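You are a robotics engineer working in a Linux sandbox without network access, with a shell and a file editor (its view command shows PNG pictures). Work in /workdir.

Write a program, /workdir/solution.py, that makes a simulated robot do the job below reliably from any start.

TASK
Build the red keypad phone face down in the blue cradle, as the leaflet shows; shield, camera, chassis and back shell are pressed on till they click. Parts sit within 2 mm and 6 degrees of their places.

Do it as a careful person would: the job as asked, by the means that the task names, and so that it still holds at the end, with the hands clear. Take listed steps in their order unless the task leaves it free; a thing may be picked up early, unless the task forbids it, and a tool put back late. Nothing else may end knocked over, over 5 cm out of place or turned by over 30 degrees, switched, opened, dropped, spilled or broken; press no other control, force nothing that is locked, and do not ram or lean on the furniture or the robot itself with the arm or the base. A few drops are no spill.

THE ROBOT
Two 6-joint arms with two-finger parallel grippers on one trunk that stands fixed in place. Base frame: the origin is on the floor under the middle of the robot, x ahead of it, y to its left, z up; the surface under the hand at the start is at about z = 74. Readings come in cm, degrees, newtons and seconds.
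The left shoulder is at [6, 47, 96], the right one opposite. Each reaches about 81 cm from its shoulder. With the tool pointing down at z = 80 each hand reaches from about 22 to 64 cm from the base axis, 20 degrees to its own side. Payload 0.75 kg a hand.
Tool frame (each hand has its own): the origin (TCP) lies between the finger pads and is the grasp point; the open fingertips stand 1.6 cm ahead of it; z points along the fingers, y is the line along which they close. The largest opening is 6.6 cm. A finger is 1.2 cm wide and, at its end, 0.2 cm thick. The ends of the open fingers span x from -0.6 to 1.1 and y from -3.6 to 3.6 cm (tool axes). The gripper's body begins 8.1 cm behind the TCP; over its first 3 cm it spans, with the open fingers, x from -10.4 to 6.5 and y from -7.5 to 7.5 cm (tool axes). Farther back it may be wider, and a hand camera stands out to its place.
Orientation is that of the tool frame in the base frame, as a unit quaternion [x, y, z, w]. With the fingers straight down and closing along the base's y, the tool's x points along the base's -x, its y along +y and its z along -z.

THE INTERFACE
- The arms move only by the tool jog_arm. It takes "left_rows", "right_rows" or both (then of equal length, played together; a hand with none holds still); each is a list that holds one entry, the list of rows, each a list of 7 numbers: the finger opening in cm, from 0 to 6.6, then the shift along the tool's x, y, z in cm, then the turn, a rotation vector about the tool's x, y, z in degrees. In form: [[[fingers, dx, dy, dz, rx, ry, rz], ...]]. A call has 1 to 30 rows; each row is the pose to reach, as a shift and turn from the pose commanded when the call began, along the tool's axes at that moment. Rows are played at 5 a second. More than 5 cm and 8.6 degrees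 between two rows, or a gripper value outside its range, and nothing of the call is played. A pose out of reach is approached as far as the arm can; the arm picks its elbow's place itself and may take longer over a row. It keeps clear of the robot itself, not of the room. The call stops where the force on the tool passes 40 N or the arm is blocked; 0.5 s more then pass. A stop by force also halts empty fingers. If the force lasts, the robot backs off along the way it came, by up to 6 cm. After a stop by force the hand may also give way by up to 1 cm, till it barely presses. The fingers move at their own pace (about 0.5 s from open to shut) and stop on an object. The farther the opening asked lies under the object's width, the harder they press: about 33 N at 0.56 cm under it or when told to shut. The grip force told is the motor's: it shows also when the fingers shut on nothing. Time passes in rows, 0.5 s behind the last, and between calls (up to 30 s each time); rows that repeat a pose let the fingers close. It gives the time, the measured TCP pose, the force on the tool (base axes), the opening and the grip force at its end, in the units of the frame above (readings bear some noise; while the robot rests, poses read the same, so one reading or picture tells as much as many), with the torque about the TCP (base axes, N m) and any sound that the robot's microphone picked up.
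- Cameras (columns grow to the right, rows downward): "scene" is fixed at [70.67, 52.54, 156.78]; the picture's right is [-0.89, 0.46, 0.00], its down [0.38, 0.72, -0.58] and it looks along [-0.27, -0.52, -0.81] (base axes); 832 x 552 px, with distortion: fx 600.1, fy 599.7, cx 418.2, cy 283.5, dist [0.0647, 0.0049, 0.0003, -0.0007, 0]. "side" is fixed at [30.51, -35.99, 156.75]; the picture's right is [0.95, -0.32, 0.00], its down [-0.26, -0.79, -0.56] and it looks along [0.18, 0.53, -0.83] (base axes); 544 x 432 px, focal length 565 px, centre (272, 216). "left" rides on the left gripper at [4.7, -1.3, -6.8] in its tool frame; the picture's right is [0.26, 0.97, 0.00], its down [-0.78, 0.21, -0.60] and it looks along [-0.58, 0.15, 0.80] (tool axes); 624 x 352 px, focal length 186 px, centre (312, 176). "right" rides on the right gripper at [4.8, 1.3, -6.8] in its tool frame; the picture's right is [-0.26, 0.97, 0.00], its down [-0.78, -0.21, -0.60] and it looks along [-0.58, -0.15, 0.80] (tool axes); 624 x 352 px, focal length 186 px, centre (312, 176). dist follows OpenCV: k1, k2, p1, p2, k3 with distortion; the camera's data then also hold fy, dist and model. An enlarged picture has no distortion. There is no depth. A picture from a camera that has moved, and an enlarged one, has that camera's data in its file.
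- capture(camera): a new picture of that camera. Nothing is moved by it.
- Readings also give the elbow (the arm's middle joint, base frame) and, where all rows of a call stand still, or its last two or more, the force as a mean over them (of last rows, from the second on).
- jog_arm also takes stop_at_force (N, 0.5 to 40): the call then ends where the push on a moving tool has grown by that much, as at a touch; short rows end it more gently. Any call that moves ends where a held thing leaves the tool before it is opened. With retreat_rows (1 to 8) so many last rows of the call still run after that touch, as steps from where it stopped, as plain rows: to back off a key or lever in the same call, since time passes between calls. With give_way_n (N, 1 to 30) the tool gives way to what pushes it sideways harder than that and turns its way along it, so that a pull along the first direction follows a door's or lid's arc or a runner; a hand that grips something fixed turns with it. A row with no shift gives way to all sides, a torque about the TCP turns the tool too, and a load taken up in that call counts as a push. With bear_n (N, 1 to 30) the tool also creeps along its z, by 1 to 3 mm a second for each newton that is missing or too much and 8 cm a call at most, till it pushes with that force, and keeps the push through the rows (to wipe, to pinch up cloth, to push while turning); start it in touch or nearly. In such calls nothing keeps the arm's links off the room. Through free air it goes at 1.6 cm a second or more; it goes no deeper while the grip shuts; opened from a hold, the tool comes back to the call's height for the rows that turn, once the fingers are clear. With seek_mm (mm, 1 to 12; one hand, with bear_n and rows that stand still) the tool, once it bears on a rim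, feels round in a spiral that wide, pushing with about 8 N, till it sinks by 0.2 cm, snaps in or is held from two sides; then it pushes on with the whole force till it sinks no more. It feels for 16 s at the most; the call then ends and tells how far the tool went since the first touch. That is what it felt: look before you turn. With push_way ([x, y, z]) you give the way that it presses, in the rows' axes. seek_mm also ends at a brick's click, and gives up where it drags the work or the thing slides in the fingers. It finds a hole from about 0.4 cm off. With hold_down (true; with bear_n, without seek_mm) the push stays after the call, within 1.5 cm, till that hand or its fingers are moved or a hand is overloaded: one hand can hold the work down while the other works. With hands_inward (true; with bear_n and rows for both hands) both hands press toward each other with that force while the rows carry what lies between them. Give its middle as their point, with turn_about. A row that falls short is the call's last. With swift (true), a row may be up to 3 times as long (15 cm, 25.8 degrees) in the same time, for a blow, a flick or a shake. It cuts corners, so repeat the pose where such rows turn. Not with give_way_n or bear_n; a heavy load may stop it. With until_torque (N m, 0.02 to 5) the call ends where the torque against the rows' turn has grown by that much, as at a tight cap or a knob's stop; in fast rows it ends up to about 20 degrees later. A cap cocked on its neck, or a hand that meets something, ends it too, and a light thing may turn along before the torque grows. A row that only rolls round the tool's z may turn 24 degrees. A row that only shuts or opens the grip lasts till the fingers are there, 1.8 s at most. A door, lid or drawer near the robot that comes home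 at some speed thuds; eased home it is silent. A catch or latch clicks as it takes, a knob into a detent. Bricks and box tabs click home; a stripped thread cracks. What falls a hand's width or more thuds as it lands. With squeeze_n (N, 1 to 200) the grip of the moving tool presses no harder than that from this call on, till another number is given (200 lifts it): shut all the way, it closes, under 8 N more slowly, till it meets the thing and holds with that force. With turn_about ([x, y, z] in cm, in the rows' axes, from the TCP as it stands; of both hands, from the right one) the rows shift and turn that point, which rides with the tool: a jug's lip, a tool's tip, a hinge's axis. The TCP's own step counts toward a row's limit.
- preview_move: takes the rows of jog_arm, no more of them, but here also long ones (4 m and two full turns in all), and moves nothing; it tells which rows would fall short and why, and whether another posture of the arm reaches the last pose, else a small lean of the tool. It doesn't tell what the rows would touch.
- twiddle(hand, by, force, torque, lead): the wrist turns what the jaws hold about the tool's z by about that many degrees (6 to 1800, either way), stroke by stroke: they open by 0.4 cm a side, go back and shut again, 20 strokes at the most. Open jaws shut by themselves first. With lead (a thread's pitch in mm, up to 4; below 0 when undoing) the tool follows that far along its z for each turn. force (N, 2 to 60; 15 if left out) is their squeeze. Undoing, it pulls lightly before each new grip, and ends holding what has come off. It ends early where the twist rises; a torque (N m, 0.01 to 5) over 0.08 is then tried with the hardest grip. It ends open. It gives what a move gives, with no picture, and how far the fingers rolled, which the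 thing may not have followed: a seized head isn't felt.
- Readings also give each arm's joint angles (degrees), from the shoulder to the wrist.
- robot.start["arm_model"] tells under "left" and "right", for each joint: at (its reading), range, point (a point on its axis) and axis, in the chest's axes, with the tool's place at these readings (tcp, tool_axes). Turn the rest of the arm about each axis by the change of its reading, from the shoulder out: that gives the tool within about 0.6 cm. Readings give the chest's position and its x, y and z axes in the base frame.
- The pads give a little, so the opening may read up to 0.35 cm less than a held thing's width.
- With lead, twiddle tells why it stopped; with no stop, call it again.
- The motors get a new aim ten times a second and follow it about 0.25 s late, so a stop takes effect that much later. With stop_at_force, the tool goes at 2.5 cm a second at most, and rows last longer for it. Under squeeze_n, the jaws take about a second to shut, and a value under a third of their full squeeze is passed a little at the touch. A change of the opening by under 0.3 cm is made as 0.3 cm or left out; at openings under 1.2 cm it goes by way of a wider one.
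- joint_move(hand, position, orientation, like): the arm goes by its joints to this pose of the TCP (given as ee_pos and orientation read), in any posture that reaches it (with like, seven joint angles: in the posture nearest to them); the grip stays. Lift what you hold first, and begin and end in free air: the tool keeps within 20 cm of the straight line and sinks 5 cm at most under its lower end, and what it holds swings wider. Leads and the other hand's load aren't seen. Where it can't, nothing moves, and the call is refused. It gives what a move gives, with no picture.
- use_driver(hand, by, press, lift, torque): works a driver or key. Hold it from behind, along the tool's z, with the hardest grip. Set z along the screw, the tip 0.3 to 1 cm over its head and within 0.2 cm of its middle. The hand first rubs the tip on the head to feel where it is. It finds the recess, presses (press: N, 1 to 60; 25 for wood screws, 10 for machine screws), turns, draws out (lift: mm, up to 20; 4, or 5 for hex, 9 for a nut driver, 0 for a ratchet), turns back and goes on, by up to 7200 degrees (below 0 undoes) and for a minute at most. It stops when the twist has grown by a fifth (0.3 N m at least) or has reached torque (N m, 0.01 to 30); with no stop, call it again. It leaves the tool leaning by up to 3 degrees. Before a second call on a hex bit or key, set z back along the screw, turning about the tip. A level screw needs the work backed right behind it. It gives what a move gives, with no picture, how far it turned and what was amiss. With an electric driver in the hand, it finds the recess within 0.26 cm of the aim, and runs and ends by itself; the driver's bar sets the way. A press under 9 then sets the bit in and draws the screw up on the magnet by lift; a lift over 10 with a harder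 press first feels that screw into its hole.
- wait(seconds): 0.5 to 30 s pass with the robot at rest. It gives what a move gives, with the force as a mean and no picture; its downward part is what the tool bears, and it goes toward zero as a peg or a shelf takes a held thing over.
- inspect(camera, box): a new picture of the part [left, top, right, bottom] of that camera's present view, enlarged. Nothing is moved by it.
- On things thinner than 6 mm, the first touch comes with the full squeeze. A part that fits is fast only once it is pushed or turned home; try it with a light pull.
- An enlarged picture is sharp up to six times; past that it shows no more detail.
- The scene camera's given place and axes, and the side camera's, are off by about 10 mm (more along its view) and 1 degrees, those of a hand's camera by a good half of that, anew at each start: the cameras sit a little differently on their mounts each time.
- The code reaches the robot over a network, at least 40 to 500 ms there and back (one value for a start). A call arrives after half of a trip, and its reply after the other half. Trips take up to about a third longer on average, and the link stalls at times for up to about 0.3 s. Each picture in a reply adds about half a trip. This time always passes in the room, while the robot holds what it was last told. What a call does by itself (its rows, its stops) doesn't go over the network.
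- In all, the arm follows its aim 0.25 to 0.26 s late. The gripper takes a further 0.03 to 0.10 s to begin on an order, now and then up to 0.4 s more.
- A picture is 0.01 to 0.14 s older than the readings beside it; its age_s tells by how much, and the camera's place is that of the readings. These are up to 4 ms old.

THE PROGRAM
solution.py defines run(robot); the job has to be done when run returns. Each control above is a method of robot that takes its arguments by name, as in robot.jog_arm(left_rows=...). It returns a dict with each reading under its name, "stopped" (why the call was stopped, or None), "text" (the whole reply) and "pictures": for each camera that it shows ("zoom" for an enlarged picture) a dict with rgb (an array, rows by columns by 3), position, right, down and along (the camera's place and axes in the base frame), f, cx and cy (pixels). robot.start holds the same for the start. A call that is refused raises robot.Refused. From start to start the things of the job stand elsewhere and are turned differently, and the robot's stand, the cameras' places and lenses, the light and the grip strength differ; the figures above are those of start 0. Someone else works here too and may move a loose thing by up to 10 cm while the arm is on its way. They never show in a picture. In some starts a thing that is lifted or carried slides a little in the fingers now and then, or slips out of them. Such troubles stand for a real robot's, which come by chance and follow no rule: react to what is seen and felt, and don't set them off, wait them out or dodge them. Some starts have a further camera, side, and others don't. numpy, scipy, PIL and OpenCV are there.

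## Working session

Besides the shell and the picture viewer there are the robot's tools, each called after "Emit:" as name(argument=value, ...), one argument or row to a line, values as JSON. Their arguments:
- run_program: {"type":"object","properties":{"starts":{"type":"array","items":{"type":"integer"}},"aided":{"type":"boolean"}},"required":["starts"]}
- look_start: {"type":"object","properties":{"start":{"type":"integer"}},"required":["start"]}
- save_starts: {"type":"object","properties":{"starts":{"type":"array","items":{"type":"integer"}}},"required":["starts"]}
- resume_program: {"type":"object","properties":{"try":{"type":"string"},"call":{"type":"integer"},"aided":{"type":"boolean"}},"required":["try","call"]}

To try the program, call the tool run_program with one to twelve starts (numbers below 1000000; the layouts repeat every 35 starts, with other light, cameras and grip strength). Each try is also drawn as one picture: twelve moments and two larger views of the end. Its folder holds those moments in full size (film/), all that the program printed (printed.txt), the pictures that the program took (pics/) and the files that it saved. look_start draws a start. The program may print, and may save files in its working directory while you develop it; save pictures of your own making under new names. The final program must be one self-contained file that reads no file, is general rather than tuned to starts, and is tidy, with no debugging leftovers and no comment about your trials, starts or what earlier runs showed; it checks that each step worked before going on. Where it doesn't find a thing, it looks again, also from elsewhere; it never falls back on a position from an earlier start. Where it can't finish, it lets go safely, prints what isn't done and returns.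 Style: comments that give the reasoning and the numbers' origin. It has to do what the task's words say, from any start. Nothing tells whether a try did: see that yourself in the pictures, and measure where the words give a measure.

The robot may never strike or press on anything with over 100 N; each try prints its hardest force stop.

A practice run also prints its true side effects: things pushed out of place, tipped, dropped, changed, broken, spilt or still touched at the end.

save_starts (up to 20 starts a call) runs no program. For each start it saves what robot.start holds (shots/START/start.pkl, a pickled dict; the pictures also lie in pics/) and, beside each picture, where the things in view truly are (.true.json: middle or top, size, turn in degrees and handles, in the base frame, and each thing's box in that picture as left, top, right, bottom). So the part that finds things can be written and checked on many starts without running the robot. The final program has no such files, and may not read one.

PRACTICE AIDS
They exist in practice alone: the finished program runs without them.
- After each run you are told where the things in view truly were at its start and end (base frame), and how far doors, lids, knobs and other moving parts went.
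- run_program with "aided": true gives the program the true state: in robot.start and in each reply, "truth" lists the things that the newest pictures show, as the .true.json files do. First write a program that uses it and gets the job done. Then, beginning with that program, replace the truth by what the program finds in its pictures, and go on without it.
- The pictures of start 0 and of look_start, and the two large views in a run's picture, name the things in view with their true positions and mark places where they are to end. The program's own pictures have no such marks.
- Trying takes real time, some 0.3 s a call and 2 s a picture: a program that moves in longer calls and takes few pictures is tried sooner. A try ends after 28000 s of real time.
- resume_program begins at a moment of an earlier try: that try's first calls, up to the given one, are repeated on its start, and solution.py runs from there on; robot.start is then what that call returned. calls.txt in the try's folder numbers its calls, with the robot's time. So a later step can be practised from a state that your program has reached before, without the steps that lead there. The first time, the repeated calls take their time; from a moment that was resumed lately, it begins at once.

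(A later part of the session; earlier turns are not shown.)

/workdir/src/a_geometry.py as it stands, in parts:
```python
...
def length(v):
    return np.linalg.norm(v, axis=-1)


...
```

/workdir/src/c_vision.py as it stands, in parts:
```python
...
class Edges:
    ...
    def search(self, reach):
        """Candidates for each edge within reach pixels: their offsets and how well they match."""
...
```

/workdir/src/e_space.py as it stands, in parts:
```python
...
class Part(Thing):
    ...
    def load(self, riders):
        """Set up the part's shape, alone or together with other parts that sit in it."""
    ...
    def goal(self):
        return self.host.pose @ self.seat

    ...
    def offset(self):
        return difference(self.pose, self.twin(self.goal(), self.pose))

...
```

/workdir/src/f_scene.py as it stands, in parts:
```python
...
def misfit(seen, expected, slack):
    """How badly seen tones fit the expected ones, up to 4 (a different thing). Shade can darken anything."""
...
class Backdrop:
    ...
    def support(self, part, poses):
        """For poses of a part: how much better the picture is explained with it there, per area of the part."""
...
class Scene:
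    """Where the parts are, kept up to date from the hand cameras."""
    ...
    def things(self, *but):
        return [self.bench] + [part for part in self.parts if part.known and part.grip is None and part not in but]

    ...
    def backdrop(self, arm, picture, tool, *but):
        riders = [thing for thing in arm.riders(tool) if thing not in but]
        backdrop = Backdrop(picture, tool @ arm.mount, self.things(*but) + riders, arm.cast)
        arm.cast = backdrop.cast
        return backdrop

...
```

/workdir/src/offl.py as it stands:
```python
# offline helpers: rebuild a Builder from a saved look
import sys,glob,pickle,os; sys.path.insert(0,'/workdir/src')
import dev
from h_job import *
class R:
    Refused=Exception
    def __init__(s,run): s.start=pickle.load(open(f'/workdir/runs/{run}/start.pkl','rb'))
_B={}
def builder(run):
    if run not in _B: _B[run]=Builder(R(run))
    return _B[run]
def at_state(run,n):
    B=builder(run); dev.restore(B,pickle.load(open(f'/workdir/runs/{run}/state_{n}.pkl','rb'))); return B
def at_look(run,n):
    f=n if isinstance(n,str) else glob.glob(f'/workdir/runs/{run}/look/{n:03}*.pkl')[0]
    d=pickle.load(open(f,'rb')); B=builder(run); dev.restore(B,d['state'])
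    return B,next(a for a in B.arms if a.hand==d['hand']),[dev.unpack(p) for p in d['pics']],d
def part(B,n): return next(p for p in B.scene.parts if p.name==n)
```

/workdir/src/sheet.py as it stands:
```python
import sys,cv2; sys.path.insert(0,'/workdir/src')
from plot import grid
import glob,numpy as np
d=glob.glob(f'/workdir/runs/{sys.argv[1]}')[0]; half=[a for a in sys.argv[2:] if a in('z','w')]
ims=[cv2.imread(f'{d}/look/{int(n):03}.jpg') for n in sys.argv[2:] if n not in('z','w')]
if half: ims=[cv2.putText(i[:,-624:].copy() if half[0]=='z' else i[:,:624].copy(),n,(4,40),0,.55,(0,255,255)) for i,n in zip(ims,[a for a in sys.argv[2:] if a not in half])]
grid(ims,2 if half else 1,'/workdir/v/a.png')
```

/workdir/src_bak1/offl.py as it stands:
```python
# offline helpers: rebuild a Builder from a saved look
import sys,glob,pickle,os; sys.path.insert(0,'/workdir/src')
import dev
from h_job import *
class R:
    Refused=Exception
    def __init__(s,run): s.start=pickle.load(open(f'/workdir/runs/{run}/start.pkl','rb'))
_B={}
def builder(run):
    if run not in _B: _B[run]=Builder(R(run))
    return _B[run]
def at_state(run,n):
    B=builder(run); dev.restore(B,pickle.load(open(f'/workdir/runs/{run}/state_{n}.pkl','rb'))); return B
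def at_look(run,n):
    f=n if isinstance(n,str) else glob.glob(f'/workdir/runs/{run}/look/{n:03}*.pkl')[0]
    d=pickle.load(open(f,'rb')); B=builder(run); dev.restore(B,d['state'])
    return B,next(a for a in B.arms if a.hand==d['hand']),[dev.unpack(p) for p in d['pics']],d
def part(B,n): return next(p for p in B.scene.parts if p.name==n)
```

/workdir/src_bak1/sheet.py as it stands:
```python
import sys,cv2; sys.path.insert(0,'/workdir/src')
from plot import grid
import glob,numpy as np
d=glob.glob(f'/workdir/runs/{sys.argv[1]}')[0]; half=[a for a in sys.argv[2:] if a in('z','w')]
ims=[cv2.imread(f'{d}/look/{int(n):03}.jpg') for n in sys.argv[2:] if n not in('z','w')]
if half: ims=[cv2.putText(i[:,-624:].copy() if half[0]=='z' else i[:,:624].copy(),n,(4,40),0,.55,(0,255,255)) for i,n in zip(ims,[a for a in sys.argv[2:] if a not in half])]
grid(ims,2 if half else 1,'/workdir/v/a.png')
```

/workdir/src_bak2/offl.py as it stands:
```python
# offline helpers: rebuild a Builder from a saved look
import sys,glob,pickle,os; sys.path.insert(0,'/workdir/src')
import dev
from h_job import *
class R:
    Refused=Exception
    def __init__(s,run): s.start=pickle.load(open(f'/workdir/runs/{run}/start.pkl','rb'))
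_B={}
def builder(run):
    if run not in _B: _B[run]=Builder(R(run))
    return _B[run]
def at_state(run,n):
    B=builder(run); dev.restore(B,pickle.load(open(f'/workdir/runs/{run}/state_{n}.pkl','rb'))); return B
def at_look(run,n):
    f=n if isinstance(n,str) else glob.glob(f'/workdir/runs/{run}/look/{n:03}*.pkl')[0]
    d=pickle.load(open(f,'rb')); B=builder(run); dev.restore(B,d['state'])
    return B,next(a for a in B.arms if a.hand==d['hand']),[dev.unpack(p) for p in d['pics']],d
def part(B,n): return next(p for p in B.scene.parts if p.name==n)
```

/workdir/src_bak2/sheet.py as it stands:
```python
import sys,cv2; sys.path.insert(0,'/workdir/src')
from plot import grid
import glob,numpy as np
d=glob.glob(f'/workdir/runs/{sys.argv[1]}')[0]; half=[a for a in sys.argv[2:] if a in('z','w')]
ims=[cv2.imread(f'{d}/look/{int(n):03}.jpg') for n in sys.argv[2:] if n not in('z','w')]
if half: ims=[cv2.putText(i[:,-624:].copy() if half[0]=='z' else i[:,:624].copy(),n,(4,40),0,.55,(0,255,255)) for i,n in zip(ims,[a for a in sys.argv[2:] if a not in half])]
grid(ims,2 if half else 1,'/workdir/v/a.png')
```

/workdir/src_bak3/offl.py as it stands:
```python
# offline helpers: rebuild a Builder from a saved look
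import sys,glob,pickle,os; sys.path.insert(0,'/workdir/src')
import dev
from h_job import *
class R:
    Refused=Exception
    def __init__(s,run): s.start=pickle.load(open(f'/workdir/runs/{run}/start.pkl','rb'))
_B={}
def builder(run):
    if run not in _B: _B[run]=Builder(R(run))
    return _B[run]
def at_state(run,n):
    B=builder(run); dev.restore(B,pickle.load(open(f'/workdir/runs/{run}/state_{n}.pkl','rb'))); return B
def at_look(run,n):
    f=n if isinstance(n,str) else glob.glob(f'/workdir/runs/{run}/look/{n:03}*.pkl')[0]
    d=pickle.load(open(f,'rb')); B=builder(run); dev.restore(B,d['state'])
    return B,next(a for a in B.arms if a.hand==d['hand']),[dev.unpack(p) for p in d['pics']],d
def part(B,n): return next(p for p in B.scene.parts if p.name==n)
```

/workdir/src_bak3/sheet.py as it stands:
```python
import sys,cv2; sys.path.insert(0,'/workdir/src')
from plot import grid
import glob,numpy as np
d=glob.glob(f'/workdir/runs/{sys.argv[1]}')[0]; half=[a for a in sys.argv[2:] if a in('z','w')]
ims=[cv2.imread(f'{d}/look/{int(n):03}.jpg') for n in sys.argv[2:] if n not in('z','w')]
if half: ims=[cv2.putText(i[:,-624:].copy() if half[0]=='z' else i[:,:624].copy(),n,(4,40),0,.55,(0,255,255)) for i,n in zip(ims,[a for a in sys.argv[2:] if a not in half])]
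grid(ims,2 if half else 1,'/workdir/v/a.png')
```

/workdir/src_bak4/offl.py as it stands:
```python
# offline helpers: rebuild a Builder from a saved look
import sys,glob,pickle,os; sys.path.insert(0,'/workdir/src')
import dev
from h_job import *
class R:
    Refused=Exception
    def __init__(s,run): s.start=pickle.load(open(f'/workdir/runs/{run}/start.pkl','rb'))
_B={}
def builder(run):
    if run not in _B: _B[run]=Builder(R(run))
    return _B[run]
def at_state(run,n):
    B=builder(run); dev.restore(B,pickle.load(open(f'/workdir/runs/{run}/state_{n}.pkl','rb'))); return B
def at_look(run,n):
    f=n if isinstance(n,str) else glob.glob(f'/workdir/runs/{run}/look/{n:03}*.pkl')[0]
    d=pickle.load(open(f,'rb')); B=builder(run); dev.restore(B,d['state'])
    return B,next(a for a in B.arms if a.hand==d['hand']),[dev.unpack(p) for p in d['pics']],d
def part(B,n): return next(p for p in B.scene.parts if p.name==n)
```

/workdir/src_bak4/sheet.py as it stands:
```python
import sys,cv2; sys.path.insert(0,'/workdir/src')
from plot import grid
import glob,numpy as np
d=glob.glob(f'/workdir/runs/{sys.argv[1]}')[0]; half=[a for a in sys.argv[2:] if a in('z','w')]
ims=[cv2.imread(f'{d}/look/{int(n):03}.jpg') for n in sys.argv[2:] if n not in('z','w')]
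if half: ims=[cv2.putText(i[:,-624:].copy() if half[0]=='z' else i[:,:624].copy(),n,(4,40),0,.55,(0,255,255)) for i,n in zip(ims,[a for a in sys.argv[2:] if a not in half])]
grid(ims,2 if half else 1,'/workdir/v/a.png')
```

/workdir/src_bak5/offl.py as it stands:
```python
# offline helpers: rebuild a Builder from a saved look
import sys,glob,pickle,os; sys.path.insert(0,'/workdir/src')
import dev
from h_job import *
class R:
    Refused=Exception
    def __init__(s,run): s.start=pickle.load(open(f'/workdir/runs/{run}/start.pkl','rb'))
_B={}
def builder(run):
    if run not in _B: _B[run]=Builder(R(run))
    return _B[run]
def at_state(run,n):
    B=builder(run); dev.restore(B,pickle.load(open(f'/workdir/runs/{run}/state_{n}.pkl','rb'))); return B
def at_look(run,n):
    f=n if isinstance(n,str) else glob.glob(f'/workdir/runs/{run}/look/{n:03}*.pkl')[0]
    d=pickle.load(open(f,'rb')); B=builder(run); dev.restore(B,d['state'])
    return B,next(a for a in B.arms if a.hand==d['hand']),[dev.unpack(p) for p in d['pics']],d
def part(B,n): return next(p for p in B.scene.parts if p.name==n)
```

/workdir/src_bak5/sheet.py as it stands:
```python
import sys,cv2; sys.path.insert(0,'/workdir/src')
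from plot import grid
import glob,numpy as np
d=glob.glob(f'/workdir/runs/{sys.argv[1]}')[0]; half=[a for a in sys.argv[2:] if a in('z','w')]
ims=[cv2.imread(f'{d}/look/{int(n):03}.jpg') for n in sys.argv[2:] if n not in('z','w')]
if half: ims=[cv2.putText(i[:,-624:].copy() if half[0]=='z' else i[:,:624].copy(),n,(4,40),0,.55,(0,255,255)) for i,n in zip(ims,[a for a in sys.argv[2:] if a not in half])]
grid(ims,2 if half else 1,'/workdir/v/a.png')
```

Emit:
resume_program(
  try="037_start73",
  call=978,
)

```text
start 73: the program ran to its end; ended at 2510 s after 767 calls; force stops 0; side effects: none; picture: runs/038_start73/film.png
truly, at the start (base frame, cm): front housing middle [58.0, 7.0, 75.6], turned -90.0 degrees; display module middle [45.5, 23.8, 75.3], turned -90.0 degrees; rubber keypad middle [45.5, 7.0, 75.4], turned -90.0 degrees; earpiece capsule middle [49.0, 16.2, 74.6], turned -99.0 degrees; blue microphone middle [44.0, -23.1, 74.6], turned -95.0 degrees; green main board middle [57.7, -13.1, 75.3], turned -86.0 degrees; brass buzzer motor middle [47.0, -10.7, 74.6], turned -92.0 degrees; round loudspeaker middle [53.7, 23.9, 74.7], turned -93.0 degrees; white torch lamp middle [46.0, 16.6, 74.7], turned -77.0 degrees; yellow battery middle [45.5, -27.2, 75.4], turned -90.0 degrees; processor shield middle [48.6, -19.7, 74.6], turned -88.0 degrees; camera module middle [61.8, -29.0, 74.9], turned -102.0 degrees; grey chassis middle [58.0, 16.0, 75.7], turned -90.0 degrees; red back shell middle [58.0, -22.0, 75.5], turned -90.0 degrees; stage clip middle [45.3, -41.0, 75.8], turned -90.0 degrees; microscope column middle [62.0, -39.8, 83.3], turned -90.0 degrees
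truly, at the end (base frame, cm): front housing middle [51.5, -3.0, 75.9], turned -90.0 degrees; display module middle [53.5, -3.0, 75.8], turned -90.0 degrees; rubber keypad middle [48.6, -3.0, 75.7], turned -90.0 degrees; earpiece capsule middle [56.8, -2.9, 75.8], turned -90.0 degrees; blue microphone middle [45.9, -3.0, 75.8], turned -90.0 degrees; green main board middle [51.5, -2.9, 76.2], turned -90.0 degrees; brass buzzer motor middle [46.8, -4.2, 76.3], turned -105.0 degrees; round loudspeaker middle [53.7, 23.9, 74.7], turned -93.0 degrees; white torch lamp middle [46.0, 16.6, 74.7], turned -77.0 degrees; yellow battery middle [45.5, -27.2, 75.4], turned -90.0 degrees; processor shield middle [48.7, -2.9, 76.3], turned -90.0 degrees; camera module middle [56.3, -2.9, 76.6], turned -90.0 degrees; grey chassis middle [58.0, 16.0, 75.7], turned -90.0 degrees; red back shell middle [58.0, -22.0, 75.5], turned -90.0 degrees; stage clip middle [45.3, -41.0, 75.8], turned -90.0 degrees; stage clip middle [45.3, -46.5, 75.8], turned -90.0 degrees
calls 1745 t 2510 real 1758 cpu 363 stops [] fitted 9
```

```bash
cd /workdir; python3 src/brief.py '038*'; grep -E "=====|PICK|picked|PUT|put |REFIT|refitted|hunt| find |PRESS|pressed|CAUGHT|CHECK|LOOK|heard" runs/038_start73/log.txt | cut -c1-165 | head -100
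```

```text
038_start73 1743 camer@978:S~d~d[REFIT] board@1004:hPldhPrShPrS~S![REFIT] board@1167:h?????????L?????O?h![REFIT] board@1243:h?????????L??O????hPrx[REFIT] board@1323:hh![REFIT] board@1333:h?hPrx[REFIT] board@1368:h?????????L??????h![REFIT] board@1440:h?????????L??????hPrx![REFIT] board@1521:hPrS^^^hPrSh!c
[978 0] ===== camera
[978 0]  PUT camera (4.82 -0.06 2.21 h0.2 t4.6) True room7.4
[984 1232]   put REPLAN [-0.01  0.    0.02 -0.2   0.01 -0.01] True
[984 1232]  PUT camera (-0.83 -13.92 0.49 h-9.7 t7.1) False room25.3
[987 1240]   put REPLAN [-0.09 -0.   -0.12  0.15 -8.47  0.48] True
[987 1240]  PUT camera (1.96 -13.81 0.53 h-6.4 t11.5) False room22.8
[1004 1263]  put done False False (1.95 -13.86 0.66 h-6.6 t11.9) off [-0.01 -0.05  0.13 -0.57  0.46 -0.14]
[1004 1263]  REFIT board False [-0.07 -0.12 -0.   -0.43 -0.35 -0.62]
[1004 1263]   ===== board
[1004 1263]    hunt board
[1008 1266]     find board True (7.16 5.39 1.86 h-110.0 t7.5)
[1012 1283]     find board True (7.11 5.36 1.88 h-110.2 t7.9)
[1012 1283]    PICK board (7.11 5.36 1.88 h-110.2 t7.9) left lean29 camlowFalse room6.6 tip [ 0.71 -0.24  0.4 ] z0.17 w2.63
[1037 1324]    picked True True gap 2.52 vs plan [-0.01 -0.05  0.03 -0.05 -0.21  0.01]
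[1037 1324]    PUT board (-6.58 12.35 1.13 h-58.8 t0.4) False room17.7
[1051 1342]    put done False False (-6.69 12.46 1.12 h-58.4 t0.3) off [-0.1   0.1  -0.01 -0.22 -0.09  0.33]
[1051 1342]    hunt board
[1054 1344]     find board True (-6.61 12.42 1.10 h-58.5 t0.1)
[1054 1344]    PICK board (-6.61 12.42 1.10 h-58.5 t0.1) right lean32 camlowFalse room6.5 tip [ 0.71 -0.22  0.42] z0.16 w2.63
[1072 1377]    picked True True gap 2.52 vs plan [-0.    0.13  0.05 -0.54 -0.56 -0.02]
[1072 1377]    PUT board (0.06 0.02 2.04 h-0.5 t0.6) True room11.0
[1101 1416]    put done True True (-0.01 0.04 2.03 h-0.0 t0.4) off [-0.09  0.01 -0.    0.02 -0.1   0.1 ]
[1101 1416]  refitted board [-0.09  0.01 -0.    0.02 -0.1   0.1 ]
[1101 1416]  hunt camera
[1104 1421]   find camera True (2.13 -13.90 0.40 h-8.8 t0.1)
[1104 1421]  PICK camera (2.13 -13.90 0.40 h-8.8 t0.1) right lean36 camlowFalse room19.9 tip [ 0.09 -0.    0.38] z0.09 w1.20
[1127 1454]  picked True True gap 1.12 vs plan [ 0.16 -0.04  0.01  1.11  1.11  0.67]
[1127 1454]  PUT camera (4.81 0.06 2.12 h0.1 t0.1) True room6.0
[1137 1465]   put REPLAN [ 0.02  0.05  0.15 -1.08  5.98 -0.92] True
[1137 1465]  PUT camera (4.83 0.04 2.19 h0.1 t4.9) True room8.0
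[1163 1495]  put done True True (4.91 0.07 2.34 h1.1 t6.5) off [ 0.04  0.04  0.2   5.98  1.7  -0.24]
[1163 1495]  PRESS camera
[1167 1509]  pressed [0, 1] off [ 0.02 -0.06  0.   -0.07 -0.13  0.32]
[1167 1509]  REFIT board True [ 0.03 -0.18  0.02  0.32  0.13  1.9 ]
[1167 1509]   ===== board
[1167 1509]    hunt board
[1172 1512]     find board False (0.08 -0.14 2.06 h1.7 t0.6)
[1175 1521]     find board True (0.08 -0.15 2.05 h2.0 t0.5)
[1180 1528]     find board False (0.05 -0.16 2.06 h2.0 t0.5)
[1185 1534]     find board False (0.05 -0.16 2.06 h2.0 t0.5)
[1187 1544]     find board False (0.05 -0.16 2.06 h2.0 t0.5)
[1193 1548]     find board False (0.05 -0.16 2.06 h2.0 t0.5)
[1197 1558]     find board False (0.05 -0.16 2.06 h2.0 t0.5)
[1202 1567]     find board False (0.05 -0.16 2.06 h2.0 t0.5)
[1207 1578]     find board False (0.05 -0.16 2.06 h2.0 t0.5)
[1210 1587]     find board False (0.05 -0.16 2.06 h2.0 t0.5)
[1212 1592]     LOOK FAILED
[1215 1599]     find board False (0.05 -0.16 2.06 h2.0 t0.5)
[1218 1602]     find board False (0.05 -0.16 2.06 h2.0 t0.5)
[1222 1614]     find board False (0.05 -0.16 2.06 h2.0 t0.5)
[1224 1618]     find board False (0.05 -0.16 2.06 h2.0 t0.5)
[1228 1628]     find board False (0.05 -0.16 2.06 h2.0 t0.5)
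[1231 1635]     find board False (0.05 -0.16 2.06 h2.0 t0.5)
[1234 1641]     find board True (0.05 -0.09 2.06 h1.4 t0.7)
[1234 1641]  refitted board [-0.   -0.12  0.01  0.31  0.29  1.28]
[1234 1641]  hunt camera
[1237 1648]   find camera True (4.93 0.03 2.11 h12.8 t1.4)
[1240 1653]   find camera True (4.91 0.06 2.11 h1.5 t1.9)
[1240 1653]  PRESS camera
[1243 1658]  pressed [0, 1] off [ 0.   -0.04 -0.   -0.04 -0.03 -1.16]
[1243 1658]  REFIT board True [ 0.04 -0.18  0.09  1.48  1.13  1.83]
[1243 1658]   ===== board
[1243 1658]    hunt board
[1248 1661]     find board False (0.08 -0.15 2.14 h1.7 t2.1)
[1251 1670]     find board True (0.09 -0.16 2.06 h2.0 t0.5)
[1256 1678]     find board False (0.06 -0.12 2.07 h1.6 t0.7)
[1261 1685]     find board False (0.06 -0.12 2.07 h1.6 t0.7)
[1263 1696]     find board False (0.06 -0.12 2.07 h1.6 t0.7)
[1269 1699]     find board False (0.06 -0.12 2.07 h1.6 t0.7)
[1273 1709]     find board False (0.06 -0.12 2.07 h1.6 t0.7)
[1278 1719]     find board False (0.06 -0.12 2.07 h1.6 t0.7)
[1283 1730]     find board False (0.06 -0.12 2.07 h1.6 t0.7)
[1286 1740]     find board False (0.06 -0.12 2.07 h1.6 t0.7)
[1288 1744]     LOOK FAILED
[1291 1751]     find board False (0.06 -0.12 2.07 h1.6 t0.7)
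[1294 1755]     find board False (0.06 -0.12 2.07 h1.6 t0.7)
[1299 1767]     find board False (0.06 -0.12 2.07 h1.6 t0.7)
[1301 1773]     find board False (0.06 -0.12 2.07 h1.6 t0.7)
[1305 1783]     find board False (0.06 -0.12 2.07 h1.6 t0.7)
[1308 1790]     find board False (0.06 -0.12 2.07 h1.6 t0.7)
[1311 1796]     find board True (0.05 -0.09 2.07 h1.4 t0.6)
[1311 1796]  refitted board [ 0.   -0.12  0.01  0.32  0.28  1.29]
[1311 1796]  hunt camera
[1314 1804]   find camera True (4.93 0.03 2.11 h-12.8 t1.5)
[1317 1808]   find camera True (4.94 0.02 2.12 h-11.9 t1.8)
[1317 1808]  PICK camera (4.94 0.02 2.12 h-11.9 t1.8) right lean44 camlowFalse room9.1 tip [0.   0.09 0.72] z0.38 w1.20
[1323 1817]  picked False True gap 3.09
[1323 1817]  REFIT board True [-0.08 -0.18  0.13  1.32  1.17  1.79]
[1323 1817]   ===== board
[1323 1817]    hunt board
[1327 1822]     find board True (0.04 -0.10 2.07 h1.5 t0.8)
[1327 1822]  refitted board [-0.02 -0.12  0.01  0.26  0.14  1.24]
[1327 1822]  hunt camera
[1330 1830]   find camera True (4.93 0.02 2.12 h0.1 t0.9)
[1330 1830]  PRESS camera
[1333 1834]  pressed [0, 1] off [ 0.01 -0.06  0.   -0.1  -0.11 -0.71]
[1333 1834]  REFIT board True [-0.04 -0.18  0.04  0.74  0.36  1.88]
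[1333 1834]   ===== board
[1333 1834]    hunt board
[1338 1838]     find board False (0.09 -0.15 2.10 h1.7 t1.2)
```

```bash
cd /workdir; awk '/^\[11(2[7-9]|[3-5][0-9]|6[0-7]) /' runs/038_start73/log.txt | cut -c1-170; 
```

```text
[1127 1454]    fit#45 r agr0.69 inn [-0.03  0.    0.01  0.04  0.01  0.  ] camer0.71 grip [-0.13 -0.   -0.07 -0.99  1.13 -0.11]
[1127 1454]  picked True True gap 1.12 vs plan [ 0.16 -0.04  0.01  1.11  1.11  0.67]
[1127 1454]  PUT camera (4.81 0.06 2.12 h0.1 t0.1) True room6.0
[1130 1458]    fit#46 r agr0.75 inn [ 0.02 -0.02  0.02 -0.02 -0.   -0.01] housi0.73 board0.76 camer0.69 grip [-0.02  0.02 -0.    0.55 -0.53 -0.15]
[1130 1458]   aim [0.06 0.02 2.73 0.19 0.74 0.59] raised 0.1
[1131 1461]   straight miss [-0.3  -0.18 -0.71 -0.68  0.75 -0.  ] band [-0.03  0.11  0.07  0.21  0.01 -0.36]
[1133 1461]    fit#47 r agr0.71 inn [ 0.03  0.03 -0.02  0.01  0.03 -0.01] housi0.59 earpi0.68 board0.78 shiel0.78 camer0.64 grip [-0.    0.01  0.01  0.12 -0.07 -0.01]
[1133 1461]   aim [-0.13 -0.2   0.62 -0.53  0.84  0.05] raised 0.08
[1134 1463]   edge want [0.12 0.2  0.36] miss [-0.09  0.19 -0.13] F [-5.7, -7.1, 0.5]
[1135 1465]   edge want [ 0.09 -0.19 -0.12] miss [0.01 0.05 0.12] F [0.8, -0.2, 0.3]
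[1137 1465]    fit#48 r agr0.71 inn [-0.03 -0.02 -0.    0.02  0.   -0.03] housi0.69 earpi0.65 board0.74 camer0.61 grip [-0.01 -0.01 -0.   -0.21 -0.19  0.12]
[1137 1465]     fit#49 r agr0.71 inn [-0.  0.  0. -0.  0. -0.] housi0.69 board0.75 camer0.72 grip [ 0.05  0.03  0.07 -1.4   4.54 -0.97]
[1137 1465]    refind camera [ 0.13 -0.03 -0.09 -1.68 -6.79 -0.15]
[1137 1465]   put REPLAN [ 0.02  0.05  0.15 -1.08  5.98 -0.92] True
[1137 1465]  PUT camera (4.83 0.04 2.19 h0.1 t4.9) True room8.0
[1140 1468]    fit#50 r agr0.75 inn [-0.01  0.03 -0.   -0.05 -0.    0.01] housi0.73 earpi0.62 board0.80 camer0.64 grip [-0.    0.01  0.02 -0.83  0.56 -0.68]
[1140 1468]   aim [ 0.1  -0.15  2.57 -1.52 -0.34  0.32] raised 0.0
[1141 1471]   straight miss [-0.01 -0.18 -0.21 -0.17  0.32  0.06] band [-0.03  0.05  0.15  0.14 -0.03 -0.27]
[1143 1471]    fit#51 r agr0.73 inn [ 0.02 -0.03 -0.    0.04  0.06 -0.04] housi0.69 earpi0.65 board0.77 camer0.68 grip [-0.01  0.    0.02 -0.32  0.09 -0.22]
[1143 1471]   aim [ 0.18 -0.24  0.99 -0.58  0.3  -0.07] raised 0.0
[1144 1474]   edge want [-0.18  0.24 -0.09] miss [-0.14 -0.28 -0.21] F [-5.7, -6.3, 1.5]
[1145 1475]   edge want [ 0.14  0.28 -0.04] miss [0.17 0.22 0.21] F [-6.7, -6.9, 0.8]
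[1146 1476]   edge want [-0.17 -0.22 -0.21] miss [-0.06  0.08  0.08] F [0.2, 0.4, -0.8]
[1148 1476]    fit#52 r agr0.73 inn [ 0.01  0.02  0.01 -0.    0.02 -0.01] housi0.72 earpi0.58 board0.77 camer0.60 grip [-0.01  0.    0.01 -0.15 -0.03 -0.12]
[1148 1476]   aim [ 0.13  0.06  0.76 -1.5   1.26 -0.14] raised 0.0
[1149 1479]   edge want [-0.14 -0.08 -0.31] miss [-0.21 -0.05  0.22] F [-0.2, -1.0, -1.2]
[1150 1481]   edge want [ 0.21  0.05 -0.37] miss [ 0.03 -0.04  0.1 ] F [2.1, 3.0, 0.9]
[1151 1482]   edge want [-0.03  0.04 -0.1 ] miss [ 0.05 -0.05  0.11] F [-1.2, -2.7, 0.1]
[1152 1483]   edge want [-0.05  0.05 -0.11] miss [ 0.02 -0.01  0.12] F [-0.3, -0.2, -0.6]
[1153 1484]   edge want [-0.02  0.01 -0.32] miss [-0.   -0.02  0.21] F [1.9, 2.5, 0.1]
[1154 1486]   edge want [ 0.    0.02 -0.33] miss [0.07 0.04 0.22] F [2.0, 1.3, 1.2]
[1155 1487]   edge want [-0.07 -0.04 -0.22] miss [0.07 0.   0.17] F [2.1, 3.2, 2.7]
[1156 1488]   edge want [-0.07 -0.   -0.19] miss [0.06 0.   0.2 ] F [1.2, 1.5, 2.8]
[1156 1488]   land [0.06 0.   0.16]
[1157 1489]    edge want [ 0.    0.   -0.04] miss [-0.07  0.04 -0.18] F [0.3, 0.6, 1.2]
[1158 1490]   grip 2.04 gap 2.01 force 0.0 moved [-0.08  0.04 -0.25]
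[1159 1492]   straight miss [-0.    0.1  -0.18  0.26  0.12 -0.02] band [-0.01  0.13  0.12  0.04 -0.06 -0.05]
[1160 1494]    edge want [ 0.    0.   -0.04] miss [0.02 0.03 0.11] F [-0.1, -1.8, -1.4]
[1161 1495]   grip 3.74 gap 3.71 force 0.0 moved [0.1  0.13 0.17]
[1163 1495]    fit#53 r agr0.68 inn [-0.03  0.02 -0.08  0.03  0.01 -0.2 ] housi0.63 board0.69 camer0.74
[1163 1495]     fit#54 r agr0.68 inn [-0.   -0.   -0.01  0.02 -0.02  0.01] housi0.63 board0.69 camer0.61
[1163 1495]    settle camera was [ 0.04  0.04  0.2   5.98  1.7  -0.24] 0.74 kept
[1163 1495]  put done True True (4.91 0.07 2.34 h1.1 t6.5) off [ 0.04  0.04  0.2   5.98  1.7  -0.24]
[1163 1495]  PRESS camera
[1167 1509]    fit#55 r agr0.69 inn [ 0.03 -0.   -0.01  0.03 -0.01 -0.12] camer0.75
[1167 1509]     fit#56 r agr0.69 inn [ 0.   -0.   -0.    0.01  0.03 -0.02] camer0.71
[1167 1509]    settle camera was [ 0.09  0.07  0.25  7.22 -2.5  -0.31] 0.75 now 0.71
[1167 1509]  pressed [0, 1] off [ 0.02 -0.06  0.   -0.07 -0.13  0.32]
[1167 1509]  REFIT board True [ 0.03 -0.18  0.02  0.32  0.13  1.9 ]
[1167 1509]   ===== board
[1167 1509]    hunt board
```

```bash
cd /workdir; cat > /tmp/cp.py <<'EOF'
import glob,re,sys
name=sys.argv[1]
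for f in sorted(glob.glob('/workdir/runs/0'+sys.argv[2]+'*/log.txt')):
    on=False; out=''
    for l in open(f,errors='ignore'):
        if 'PICK '+name in l: pk=re.search(r'lean(\d+).* z(\S+)',l).groups()
        if 'PUT ' in l:
            on=f'PUT {name}' in l and ') True' in l
            if on: out=f.split('/')[-2][:3]+'_'+f.split('start')[1].split('/')[0]+f' lean{pk[0]} z{pk[1]} '+re.search(r't\d+\.\d\)',l)[0][:-1]+' '+l.split()[-1]; n=0; g=''
        if not on: continue
        if 'land' in l: out+=' '+('X' if 'CAUGHT' in l else '')+re.sub(r'\s+',' ',re.search(r'\[[^\[]*\]$',l.strip())[0]); g=''
        if ' grip ' in l and 'moved' in l and not g and 'grip 0.0' not in l: g=re.sub(r'\s+',' ',l.split('moved')[1].strip())
        if 'put done' in l: print(out,'rel',g,'->',' '.join(f'{float(x):.2f}' if k<3 else f'{float(x):.0f}' for k,x in enumerate(l.split('off')[1].strip(' []\n').split()))); on=False
EOF
python3 /tmp/cp.py camera '3[2678]'
```

```text
032_1 lean16 z0.19 t0.1 room3.5 [0.06 0.04 0.05] rel [-0.14 -0.08 -0.17] -> 0.01 0.11 0.01 0 -0 2
032_18 lean40 z0.09 t9.2 room1.6 [-0.02 -0.01 0.03] rel [-0.06 -0.02 -0.01] -> -0.05 0.12 0.20 9 4 0
032_21 lean12 z0.19 t0.2 room9.2 [0.01 0.01 0.11] rel [-0.15 0.06 -0.29] -> -0.17 0.04 0.14 1 8 -0
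032_25 lean12 z0.19 t0.3 room16.8 [ 0. -0.01 0.02] rel [-0.08 0.05 -0.26] -> -0.06 0.05 0.01 0 0 -0
032_32 lean28 z0.19 t4.8 room3.3 [0.05 0.01 0.07] rel [-0.12 0.12 -0.07] -> -0.01 0.12 0.17 7 1 0
032_33 lean40 z0.09 t0.2 room5.4 [ 0.02 -0.04 0.05] rel [-0. 0.17 0.1 ] -> -0.01 -0.01 0.00 -0 0 2
032_33 lean44 z0.22 t9.3 room5.2 [ 0.03 -0.07 0.17] rel [-0.05 0.16 -0.28] -> -0.01 -0.09 0.35 -3 -0 -0
032_6 lean40 z0.09 t0.6 room4.8 [-0.01 -0.12 0.11] rel [ 0.03 0.11 -0.05] -> -0.10 -0.04 0.00 0 0 -11
032_6 lean36 z0.14 t4.5 room1.1 [ 0.05 0.06 -0. ] rel [-0.14 0. -0.09] -> -0.10 0.00 0.00 -0 0 1
032_8 lean0 z0.26 t5.2 room4.6 [ 0.04 -0.02 0.01] rel [-0.1 0.14 -0.33] -> 0.12 0.02 -0.00 -0 0 -0
036_38 lean24 z0.19 t5.2 room1.2 X[0.15 0.24 0.23] X[ 0.05 -0.01 0.22] [ 0.01 -0.01 0.09] rel [ 0.08 -0.03 0.41] -> 0.01 0.03 -0.01 0 0 -10
036_40 lean36 z0.19 t5.0 room10.9 [-0.02 0.02 0.11] rel [0.05 0.09 0.04] -> -0.00 -0.04 0.00 -0 -0 -1
036_50 lean20 z0.19 t4.7 room13.0 [-0. 0.01 -0.02] rel [0.08 0.07 0.14] -> -0.01 0.01 -0.00 0 -0 -1
036_54 lean36 z0.19 t5.0 room13.8 [0.04 0.05 0.11] rel [-0.06 0.01 -0.11] -> -0.05 -0.10 0.22 -5 3 -0
036_55 lean28 z0.19 t5.2 room1.1 X[0.07 0.11 0.34] [-0.09 -0.01 0.18] rel [-0.19 -0.18 0.01] -> -0.10 -0.10 0.48 -4 7 0
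036_57 lean32 z0.19 t4.9 room2.5 [ 0. -0.03 0.08] rel [ 0.09 -0.08 0.19] -> -0.02 -0.02 -0.00 -0 0 0
036_59 lean12 z0.26 t4.6 room6.0 [0.05 0.02 0.01] rel [ 0.01 -0.02 -0.04] -> 0.09 0.09 -0.09 3 -6 -2
036_62 lean12 z0.26 t5.6 room3.2 [ 0.03 -0.07 0.03] rel [ 0.02 -0.04 -0.09] -> -0.03 0.04 0.01 -0 -0 -3
036_63 lean8 z0.32 t0.5 room11.0 [-0.04 0.04 0.02] rel [ 0.02 0.04 -0.03] -> -0.01 0.01 0.00 0 -0 4
036_64 lean12 z0.26 t4.9 room5.6 [-0.02 -0.03 0.08] rel [-0.02 -0.03 0.07] -> -0.01 -0.01 0.00 -0 -0 -0
036_65 lean24 z0.26 t5.2 room4.1 [-0. 0.05 -0.05] rel [-0.02 0.01 -0.09] -> 0.05 -0.05 0.11 -3 -2 0
036_69 lean32 z0.19 t5.0 room11.2 [ 0.04 -0.05 0.1 ] rel [-0.01 0.03 -0.02] -> 0.01 -0.06 0.08 -4 -3 0
037_42 lean40 z0.09 t0.4 room1.3 [-0.1 -0.04 0.08] rel [ 0.08 0.09 -0.21] -> -0.05 -0.08 -0.00 -0 0 0
037_73 lean24 z0.19 t5.2 room3.8 [-0.04 0.15 0.04] rel [0.1 0.11 0.02] -> -0.03 -0.01 -0.00 0 0 -4
037_73 lean40 z0.26 t0.5 room3.0 X[0.09 0.13 0.46] [ 0.07 -0.03 0.14] rel [-0.08 -0.02 0.02] -> 0.08 0.01 0.12 -1 -1 -0
038_73 lean36 z0.09 t4.9 room8.0 [0.06 0. 0.16] rel [-0.08 0.04 -0.25] -> 0.04 0.04 0.20 6 2 -0
```

```bash
cd /workdir; awk '/^\[11(6[7-9]|7[0-9]|8[0-5]) /' runs/038_start73/log.txt | cut -c1-190; python3 src/sheet.py 038_start73 55 60 
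```

```text
[1167 1509]    fit#55 r agr0.69 inn [ 0.03 -0.   -0.01  0.03 -0.01 -0.12] camer0.75
[1167 1509]     fit#56 r agr0.69 inn [ 0.   -0.   -0.    0.01  0.03 -0.02] camer0.71
[1167 1509]    settle camera was [ 0.09  0.07  0.25  7.22 -2.5  -0.31] 0.75 now 0.71
[1167 1509]  pressed [0, 1] off [ 0.02 -0.06  0.   -0.07 -0.13  0.32]
[1167 1509]  REFIT board True [ 0.03 -0.18  0.02  0.32  0.13  1.9 ]
[1167 1509]   ===== board
[1167 1509]    hunt board
[1169 1512]     fit#57 r agr0.49 inn [-0.03 -0.01 -0.   -0.09 -0.12  0.04] housi0.60
[1169 1512]     fit#58 r agr0.49 inn [-0.04 -0.    0.   -0.1  -0.2   0.05] housi0.60
[1170 1512]      resting board [ 0.09 -0.15  2.29] -0.57(-2.02 -0.76 2.04 h6.0 t0.0) -0.58(-0.32 -1.02 2.02 h46.9 t0.0) -0.64(-3.81 -1.20 2.12 h14.3 t8.7)
[1171 1512]      resting board [0.92 0.08 1.96] -0.54(-0.30 -0.96 2.04 h45.2 t0.0) -0.69(-0.24 -0.86 2.34 h41.7 t6.1) -1.18(0.02 0.35 2.02 h-45.1 t0.0)
[1172 1512]      resting board [10.04  0.19 -0.04] -0.15(12.82 0.81 3.29 h-39.0 t21.5) -0.15(12.88 1.24 3.28 h144.2 t18.0) -1.00(12.54 -0.32 5.00 h138.6 t0.0)
[1172 1512]     find board False (0.08 -0.14 2.06 h1.7 t0.6)
[1174 1521]     fit#62 r agr0.49 inn [ 0.   -0.   -0.01 -0.05 -0.01  0.08] micro0.19
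[1174 1521]     fit#63 r agr0.49 inn [ 0.01 -0.   -0.01 -0.05  0.01  0.06] micro0.19
[1175 1521]      resting board [ 0.09 -0.15  2.29] -0.04(-0.38 -0.02 2.79 h6.0 t13.4) -0.30(1.23 0.67 2.04 h-128.8 t0.0) -0.35(1.15 0.22 2.78 h-144.2 t8.1)
[1175 1521]      fit#65 r agr0.78 inn [ 0.    0.   -0.   -0.02  0.    0.01] micro0.72
[1175 1521]      fit#66 r agr0.78 inn [-0.   -0.   -0.   -0.    0.01  0.01] micro0.73
[1175 1521]       fit#67 r agr0.77 inn [-0.01  0.   -0.02 -0.03 -0.03  0.01] micro0.72
[1175 1521]      settle board was [ 0.04 -0.19  0.15  0.78  1.94  2.12] 0.80 now 0.77
[1175 1521]     find board True (0.08 -0.15 2.05 h2.0 t0.5)
[1177 1528]     fit#68 r agr0.75 inn [ 0.02  0.01 -0.02 -0.09  0.   -0.04] housi0.73 board0.77
[1178 1528]      resting board [ 0.06 -0.16  2.29] -0.47(-2.64 -0.12 2.04 h178.2 t0.0) -0.63(-2.47 -0.16 2.06 h-177.4 t2.3) -0.67(-1.45 -0.13 2.47 h90.0 t180.0)
[1179 1528]      resting board [0.33 0.12 1.98] -0.50(-4.18 -1.33 2.04 h18.7 t0.0) -0.51(-5.02 -2.65 1.82 h11.6 t13.2) -0.71(-1.51 -0.07 2.47 h-90.0 t180.0)
[1180 1528]      resting board [ 9.55 -0.58  0.02] -0.15(12.49 3.24 3.25 h148.3 t17.8) -1.00(12.96 2.44 7.00 h150.9 t0.0) -1.73(10.54 0.75 0.00 h-90.0 t0.0)
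[1180 1528]     find board False (0.05 -0.16 2.06 h2.0 t0.5)
[1182 1534]     fit#72 r agr0.50 inn [-0.02  0.01 -0.02 -0.05  0.07  0.06] camer0.20
[1182 1534]     fit#73 r agr0.50 inn [-0.01  0.02 -0.02 -0.07  0.09  0.08] camer0.20
[1183 1534]      resting board [ 0.06 -0.16  2.29] -0.26(-5.24 -4.01 1.60 h-157.1 t15.9) -0.34(-1.43 -2.50 2.04 h32.4 t0.0) -0.41(-0.36 -2.02 2.72 h31.0 t13.0)
[1184 1534]      resting board [1.8  0.2  2.02] -0.38(-0.55 -1.39 2.04 h48.7 t0.0) -0.41(-0.27 -1.90 2.61 h26.0 t8.8) -0.68(-2.44 -2.58 1.90 h-167.8 t9.4)
[1185 1534]      resting board [ 12.86 -26.92   0.41] 0.62(14.13 -25.47 3.61 h-59.5 t16.9) 0.03(12.33 -21.66 2.41 h-125.0 t10.4) -0.19(12.28 -21.96 5.00 h-141.1 t0.0)
[1185 1534]      resting board [ 14.08 -25.44   3.83] 0.29(13.17 -24.96 2.54 h-70.2 t24.8) 0.19(14.44 -26.25 4.28 h-98.2 t12.7) -0.55(12.72 -25.35 3.00 h-112.0 t0.0)
[1185 1534]     find board False (0.05 -0.16 2.06 h2.0 t0.5)[ WARN:0@0.012] global loadsave.cpp:275 findDecoder imread_('/workdir/runs/038_start73/look/060.jpg'): can't open/read file: check file path/integrity
Traceback (most recent call last):
  File "/workdir/src/sheet.py", line 7, in <module>
    grid(ims,2 if half else 1,'/workdir/v/a.png')
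    ~~~~^^^^^^^^^^^^^^^^^^^^^^^^^^^^^^^^^^^^^^^^^
  File "/workdir/src/plot.py", line 20, in grid
    h=max(i.shape[0] for i in ims);w=max(i.shape[1] for i in ims)
  File "/workdir/src/plot.py", line 20, in <genexpr>
    h=max(i.shape[0] for i in ims);w=max(i.shape[1] for i in ims)
          ^^^^^^^
AttributeError: 'NoneType' object has no attribute 'shape'
```

```bash
cd /workdir; ls runs/038_start73/look | sed -n '108,140p' | tr '\n' ' '; cat > /tmp/su.py <<'EOF'
import sys; sys.path.insert(0,'/workdir/src')
from offl import *
for n in (59,64,69):
    B,arm,pics,d=at_look('038_start73',f'/workdir/runs/038_start73/look/{n:03}r.pkl')
    p=part(B,'board'); p.load([]); 
    bd=B.scene.backdrop(arm,pics[0],arm.tool)
    s0=bd.support(p,np.array([p.pose,p.goal()]))
    p.load([part(B,'shield')]); print(n,s0,bd.support(p,np.array([p.pose,p.goal()])),arm.cast,p.area,len(p.points),[q.name for q in B.scene.things()])
    if n==59:
        im=np.hstack([pics[0].rgb[...,::-1],cv2.cvtColor(np.clip(bd.layers[...,3]*60,0,255).astype(np.uint8),cv2.COLOR_GRAY2BGR)])
        k=PAINT_NAMES.index('green'); m=misfit(bd.seen,PAINT_TONES[k],PAINT_SLACK[k])
        cv2.imwrite('/workdir/v/a.png',np.vstack([im,np.hstack([cv2.cvtColor(np.clip(m*60,0,255).astype(np.uint8),cv2.COLOR_GRAY2BGR),cv2.cvtColor((bd.valid*255).astype(np.uint8),cv2.COLOR_GRAY2BGR)])]))
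EOF
./py /tmp/su.py
```

```text
058.pkl 059r.pkl 060r.pkl 061r.pkl 062.jpg 062.pkl 063.jpg 063.pkl 064r.pkl 065.jpg 065.pkl 066.jpg 066.pkl 067.jpg 067.pkl 068.jpg 068.pkl 069r.pkl 070r.pkl 071r.pkl 072.jpg 072.pkl 073.jpg 073.pkl 074r.pkl 075r.pkl 076r.pkl 077r.pkl 078.jpg 078.pkl 079.jpg 079.pkl 080r.pkl 59 [ 0.16 -0.06] [-0.11 -0.35] [-0.02 -0.02  0.03] 69.867239 700 ['bench', 'housing', 'display', 'keypad', 'earpiece', 'microphone', 'camera', 'buzzer', 'chassis', 'loudspeaker', 'lamp', 'battery', 'shell']
64 [0.8  0.49] [0.75 0.13] [-0.01 -0.02  0.03] 69.867239 700 ['bench', 'housing', 'display', 'keypad', 'earpiece', 'microphone', 'camera', 'buzzer', 'chassis', 'loudspeaker', 'lamp', 'battery', 'shell']
69 [ 0.1  -0.18] [-0.19 -0.46] [-0.1  -0.02  0.03] 69.867239 700 ['bench', 'housing', 'display', 'keypad', 'earpiece', 'microphone', 'camera', 'buzzer', 'chassis', 'loudspeaker', 'lamp', 'battery', 'shell']
```

View /workdir/v/a.png

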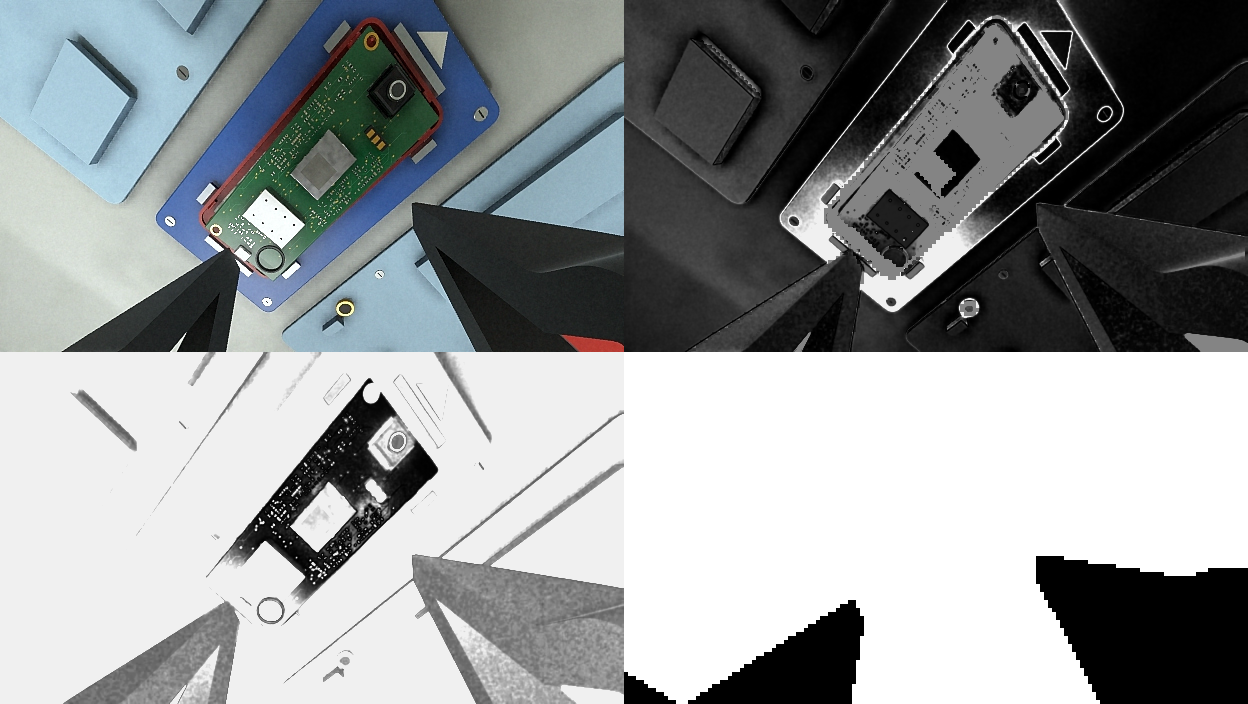

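```bash
cd /workdir; cat > /tmp/ha.py <<'EOF'
import sys; sys.path.insert(0,'/workdir/src')
from offl import *
S=Scene(); P={p.name:p for p in S.parts}
for d in sorted(glob.glob('/workdir/runs/03[67]*')):
    mx={}
    for f in sorted(glob.glob(d+'/state_*.pkl'))+sorted(glob.glob(d+'/look/*[0-9].pkl')):
        st=pickle.load(open(f,'rb')); st=st.get('state',st)
        for p,s in zip(S.parts,st['parts']): p.pose=s[0]
        k=len(st['fitted'])
        if k==0 or k>13: continue
        h=S.parts[k].host; o=h.offset(); a=length(o[:2])+0.7*h.size[0]/2*abs(np.radians(o[5]))
        mx.setdefault(h.name,[]).append((a,length(o[3:5]),abs(o[2])))
    print(d[-11:],' | '.join(f'{k} med {np.median(v,0)[0]:.2f} max {np.max(v,0)}' for k,v in mx.items()))
EOF
./py /tmp/ha.py
```

```text
036_start38 housing med 0.05 max [0.17 0.53 0.1 ] | chassis med 0.04 max [0.1  0.36 0.02] | board med 0.06 max [0.1  0.77 0.02]
036_start40 housing med 0.05 max [0.12 1.1  0.06] | chassis med 0.12 max [0.23 0.69 0.02] | board med 0.06 max [0.11 0.49 0.02]
036_start50 housing med 0.05 max [0.08 0.57 0.05] | board med 0.05 max [0.08 0.48 0.01] | chassis med 0.04 max [0.08 0.63 0.02]
036_start54 chassis med 0.09 max [0.17 0.64 0.05] | housing med 0.06 max [0.1  0.42 0.07] | board med 0.07 max [0.1  0.66 0.02]
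036_start55 housing med 0.06 max [0.13 1.26 0.09] | board med 0.06 max [0.11 0.89 0.05] | chassis med 0.08 max [0.33 0.47 0.04]
036_start57 chassis med 0.02 max [0.27 0.57 0.05] | housing med 0.04 max [0.08 0.53 0.06] | board med 0.05 max [0.07 0.46 0.02]
036_start59 chassis med 0.10 max [0.18 0.34 0.1 ] | housing med 0.05 max [0.09 0.27 0.07] | board med 0.05 max [0.1  0.57 0.01]
036_start62 chassis med 0.19 max [0.24 0.79 0.04] | housing med 0.05 max [0.09 0.44 0.06] | board med 0.44 max [0.92 1.7  0.06]
036_start63 chassis med 0.06 max [0.15 0.25 0.03] | housing med 0.06 max [0.1  0.32 0.07] | board med 0.11 max [0.16 0.61 0.02]
036_start64 chassis med 0.04 max [0.09 0.4  0.01] | housing med 0.06 max [0.13 0.34 0.05] | board med 0.07 max [0.11 0.62 0.02]
036_start65 chassis med 0.16 max [0.24 0.23 0.02] | housing med 0.06 max [0.1  0.55 0.07] | board med 0.05 max [0.12 0.4  0.02]
036_start69 chassis med 0.17 max [0.24 0.85 0.04] | housing med 0.07 max [0.2  0.52 0.07] | board med 0.05 max [0.21 0.51 0.02]
037_start42 chassis med 0.05 max [0.28 0.89 0.02] | housing med 0.06 max [0.09 0.43 0.07] | board med 0.06 max [0.1  0.56 0.03]
037_start73 board med 0.23 max [0.32 1.24 0.03] | housing med 0.06 max [0.12 0.53 0.06]
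```

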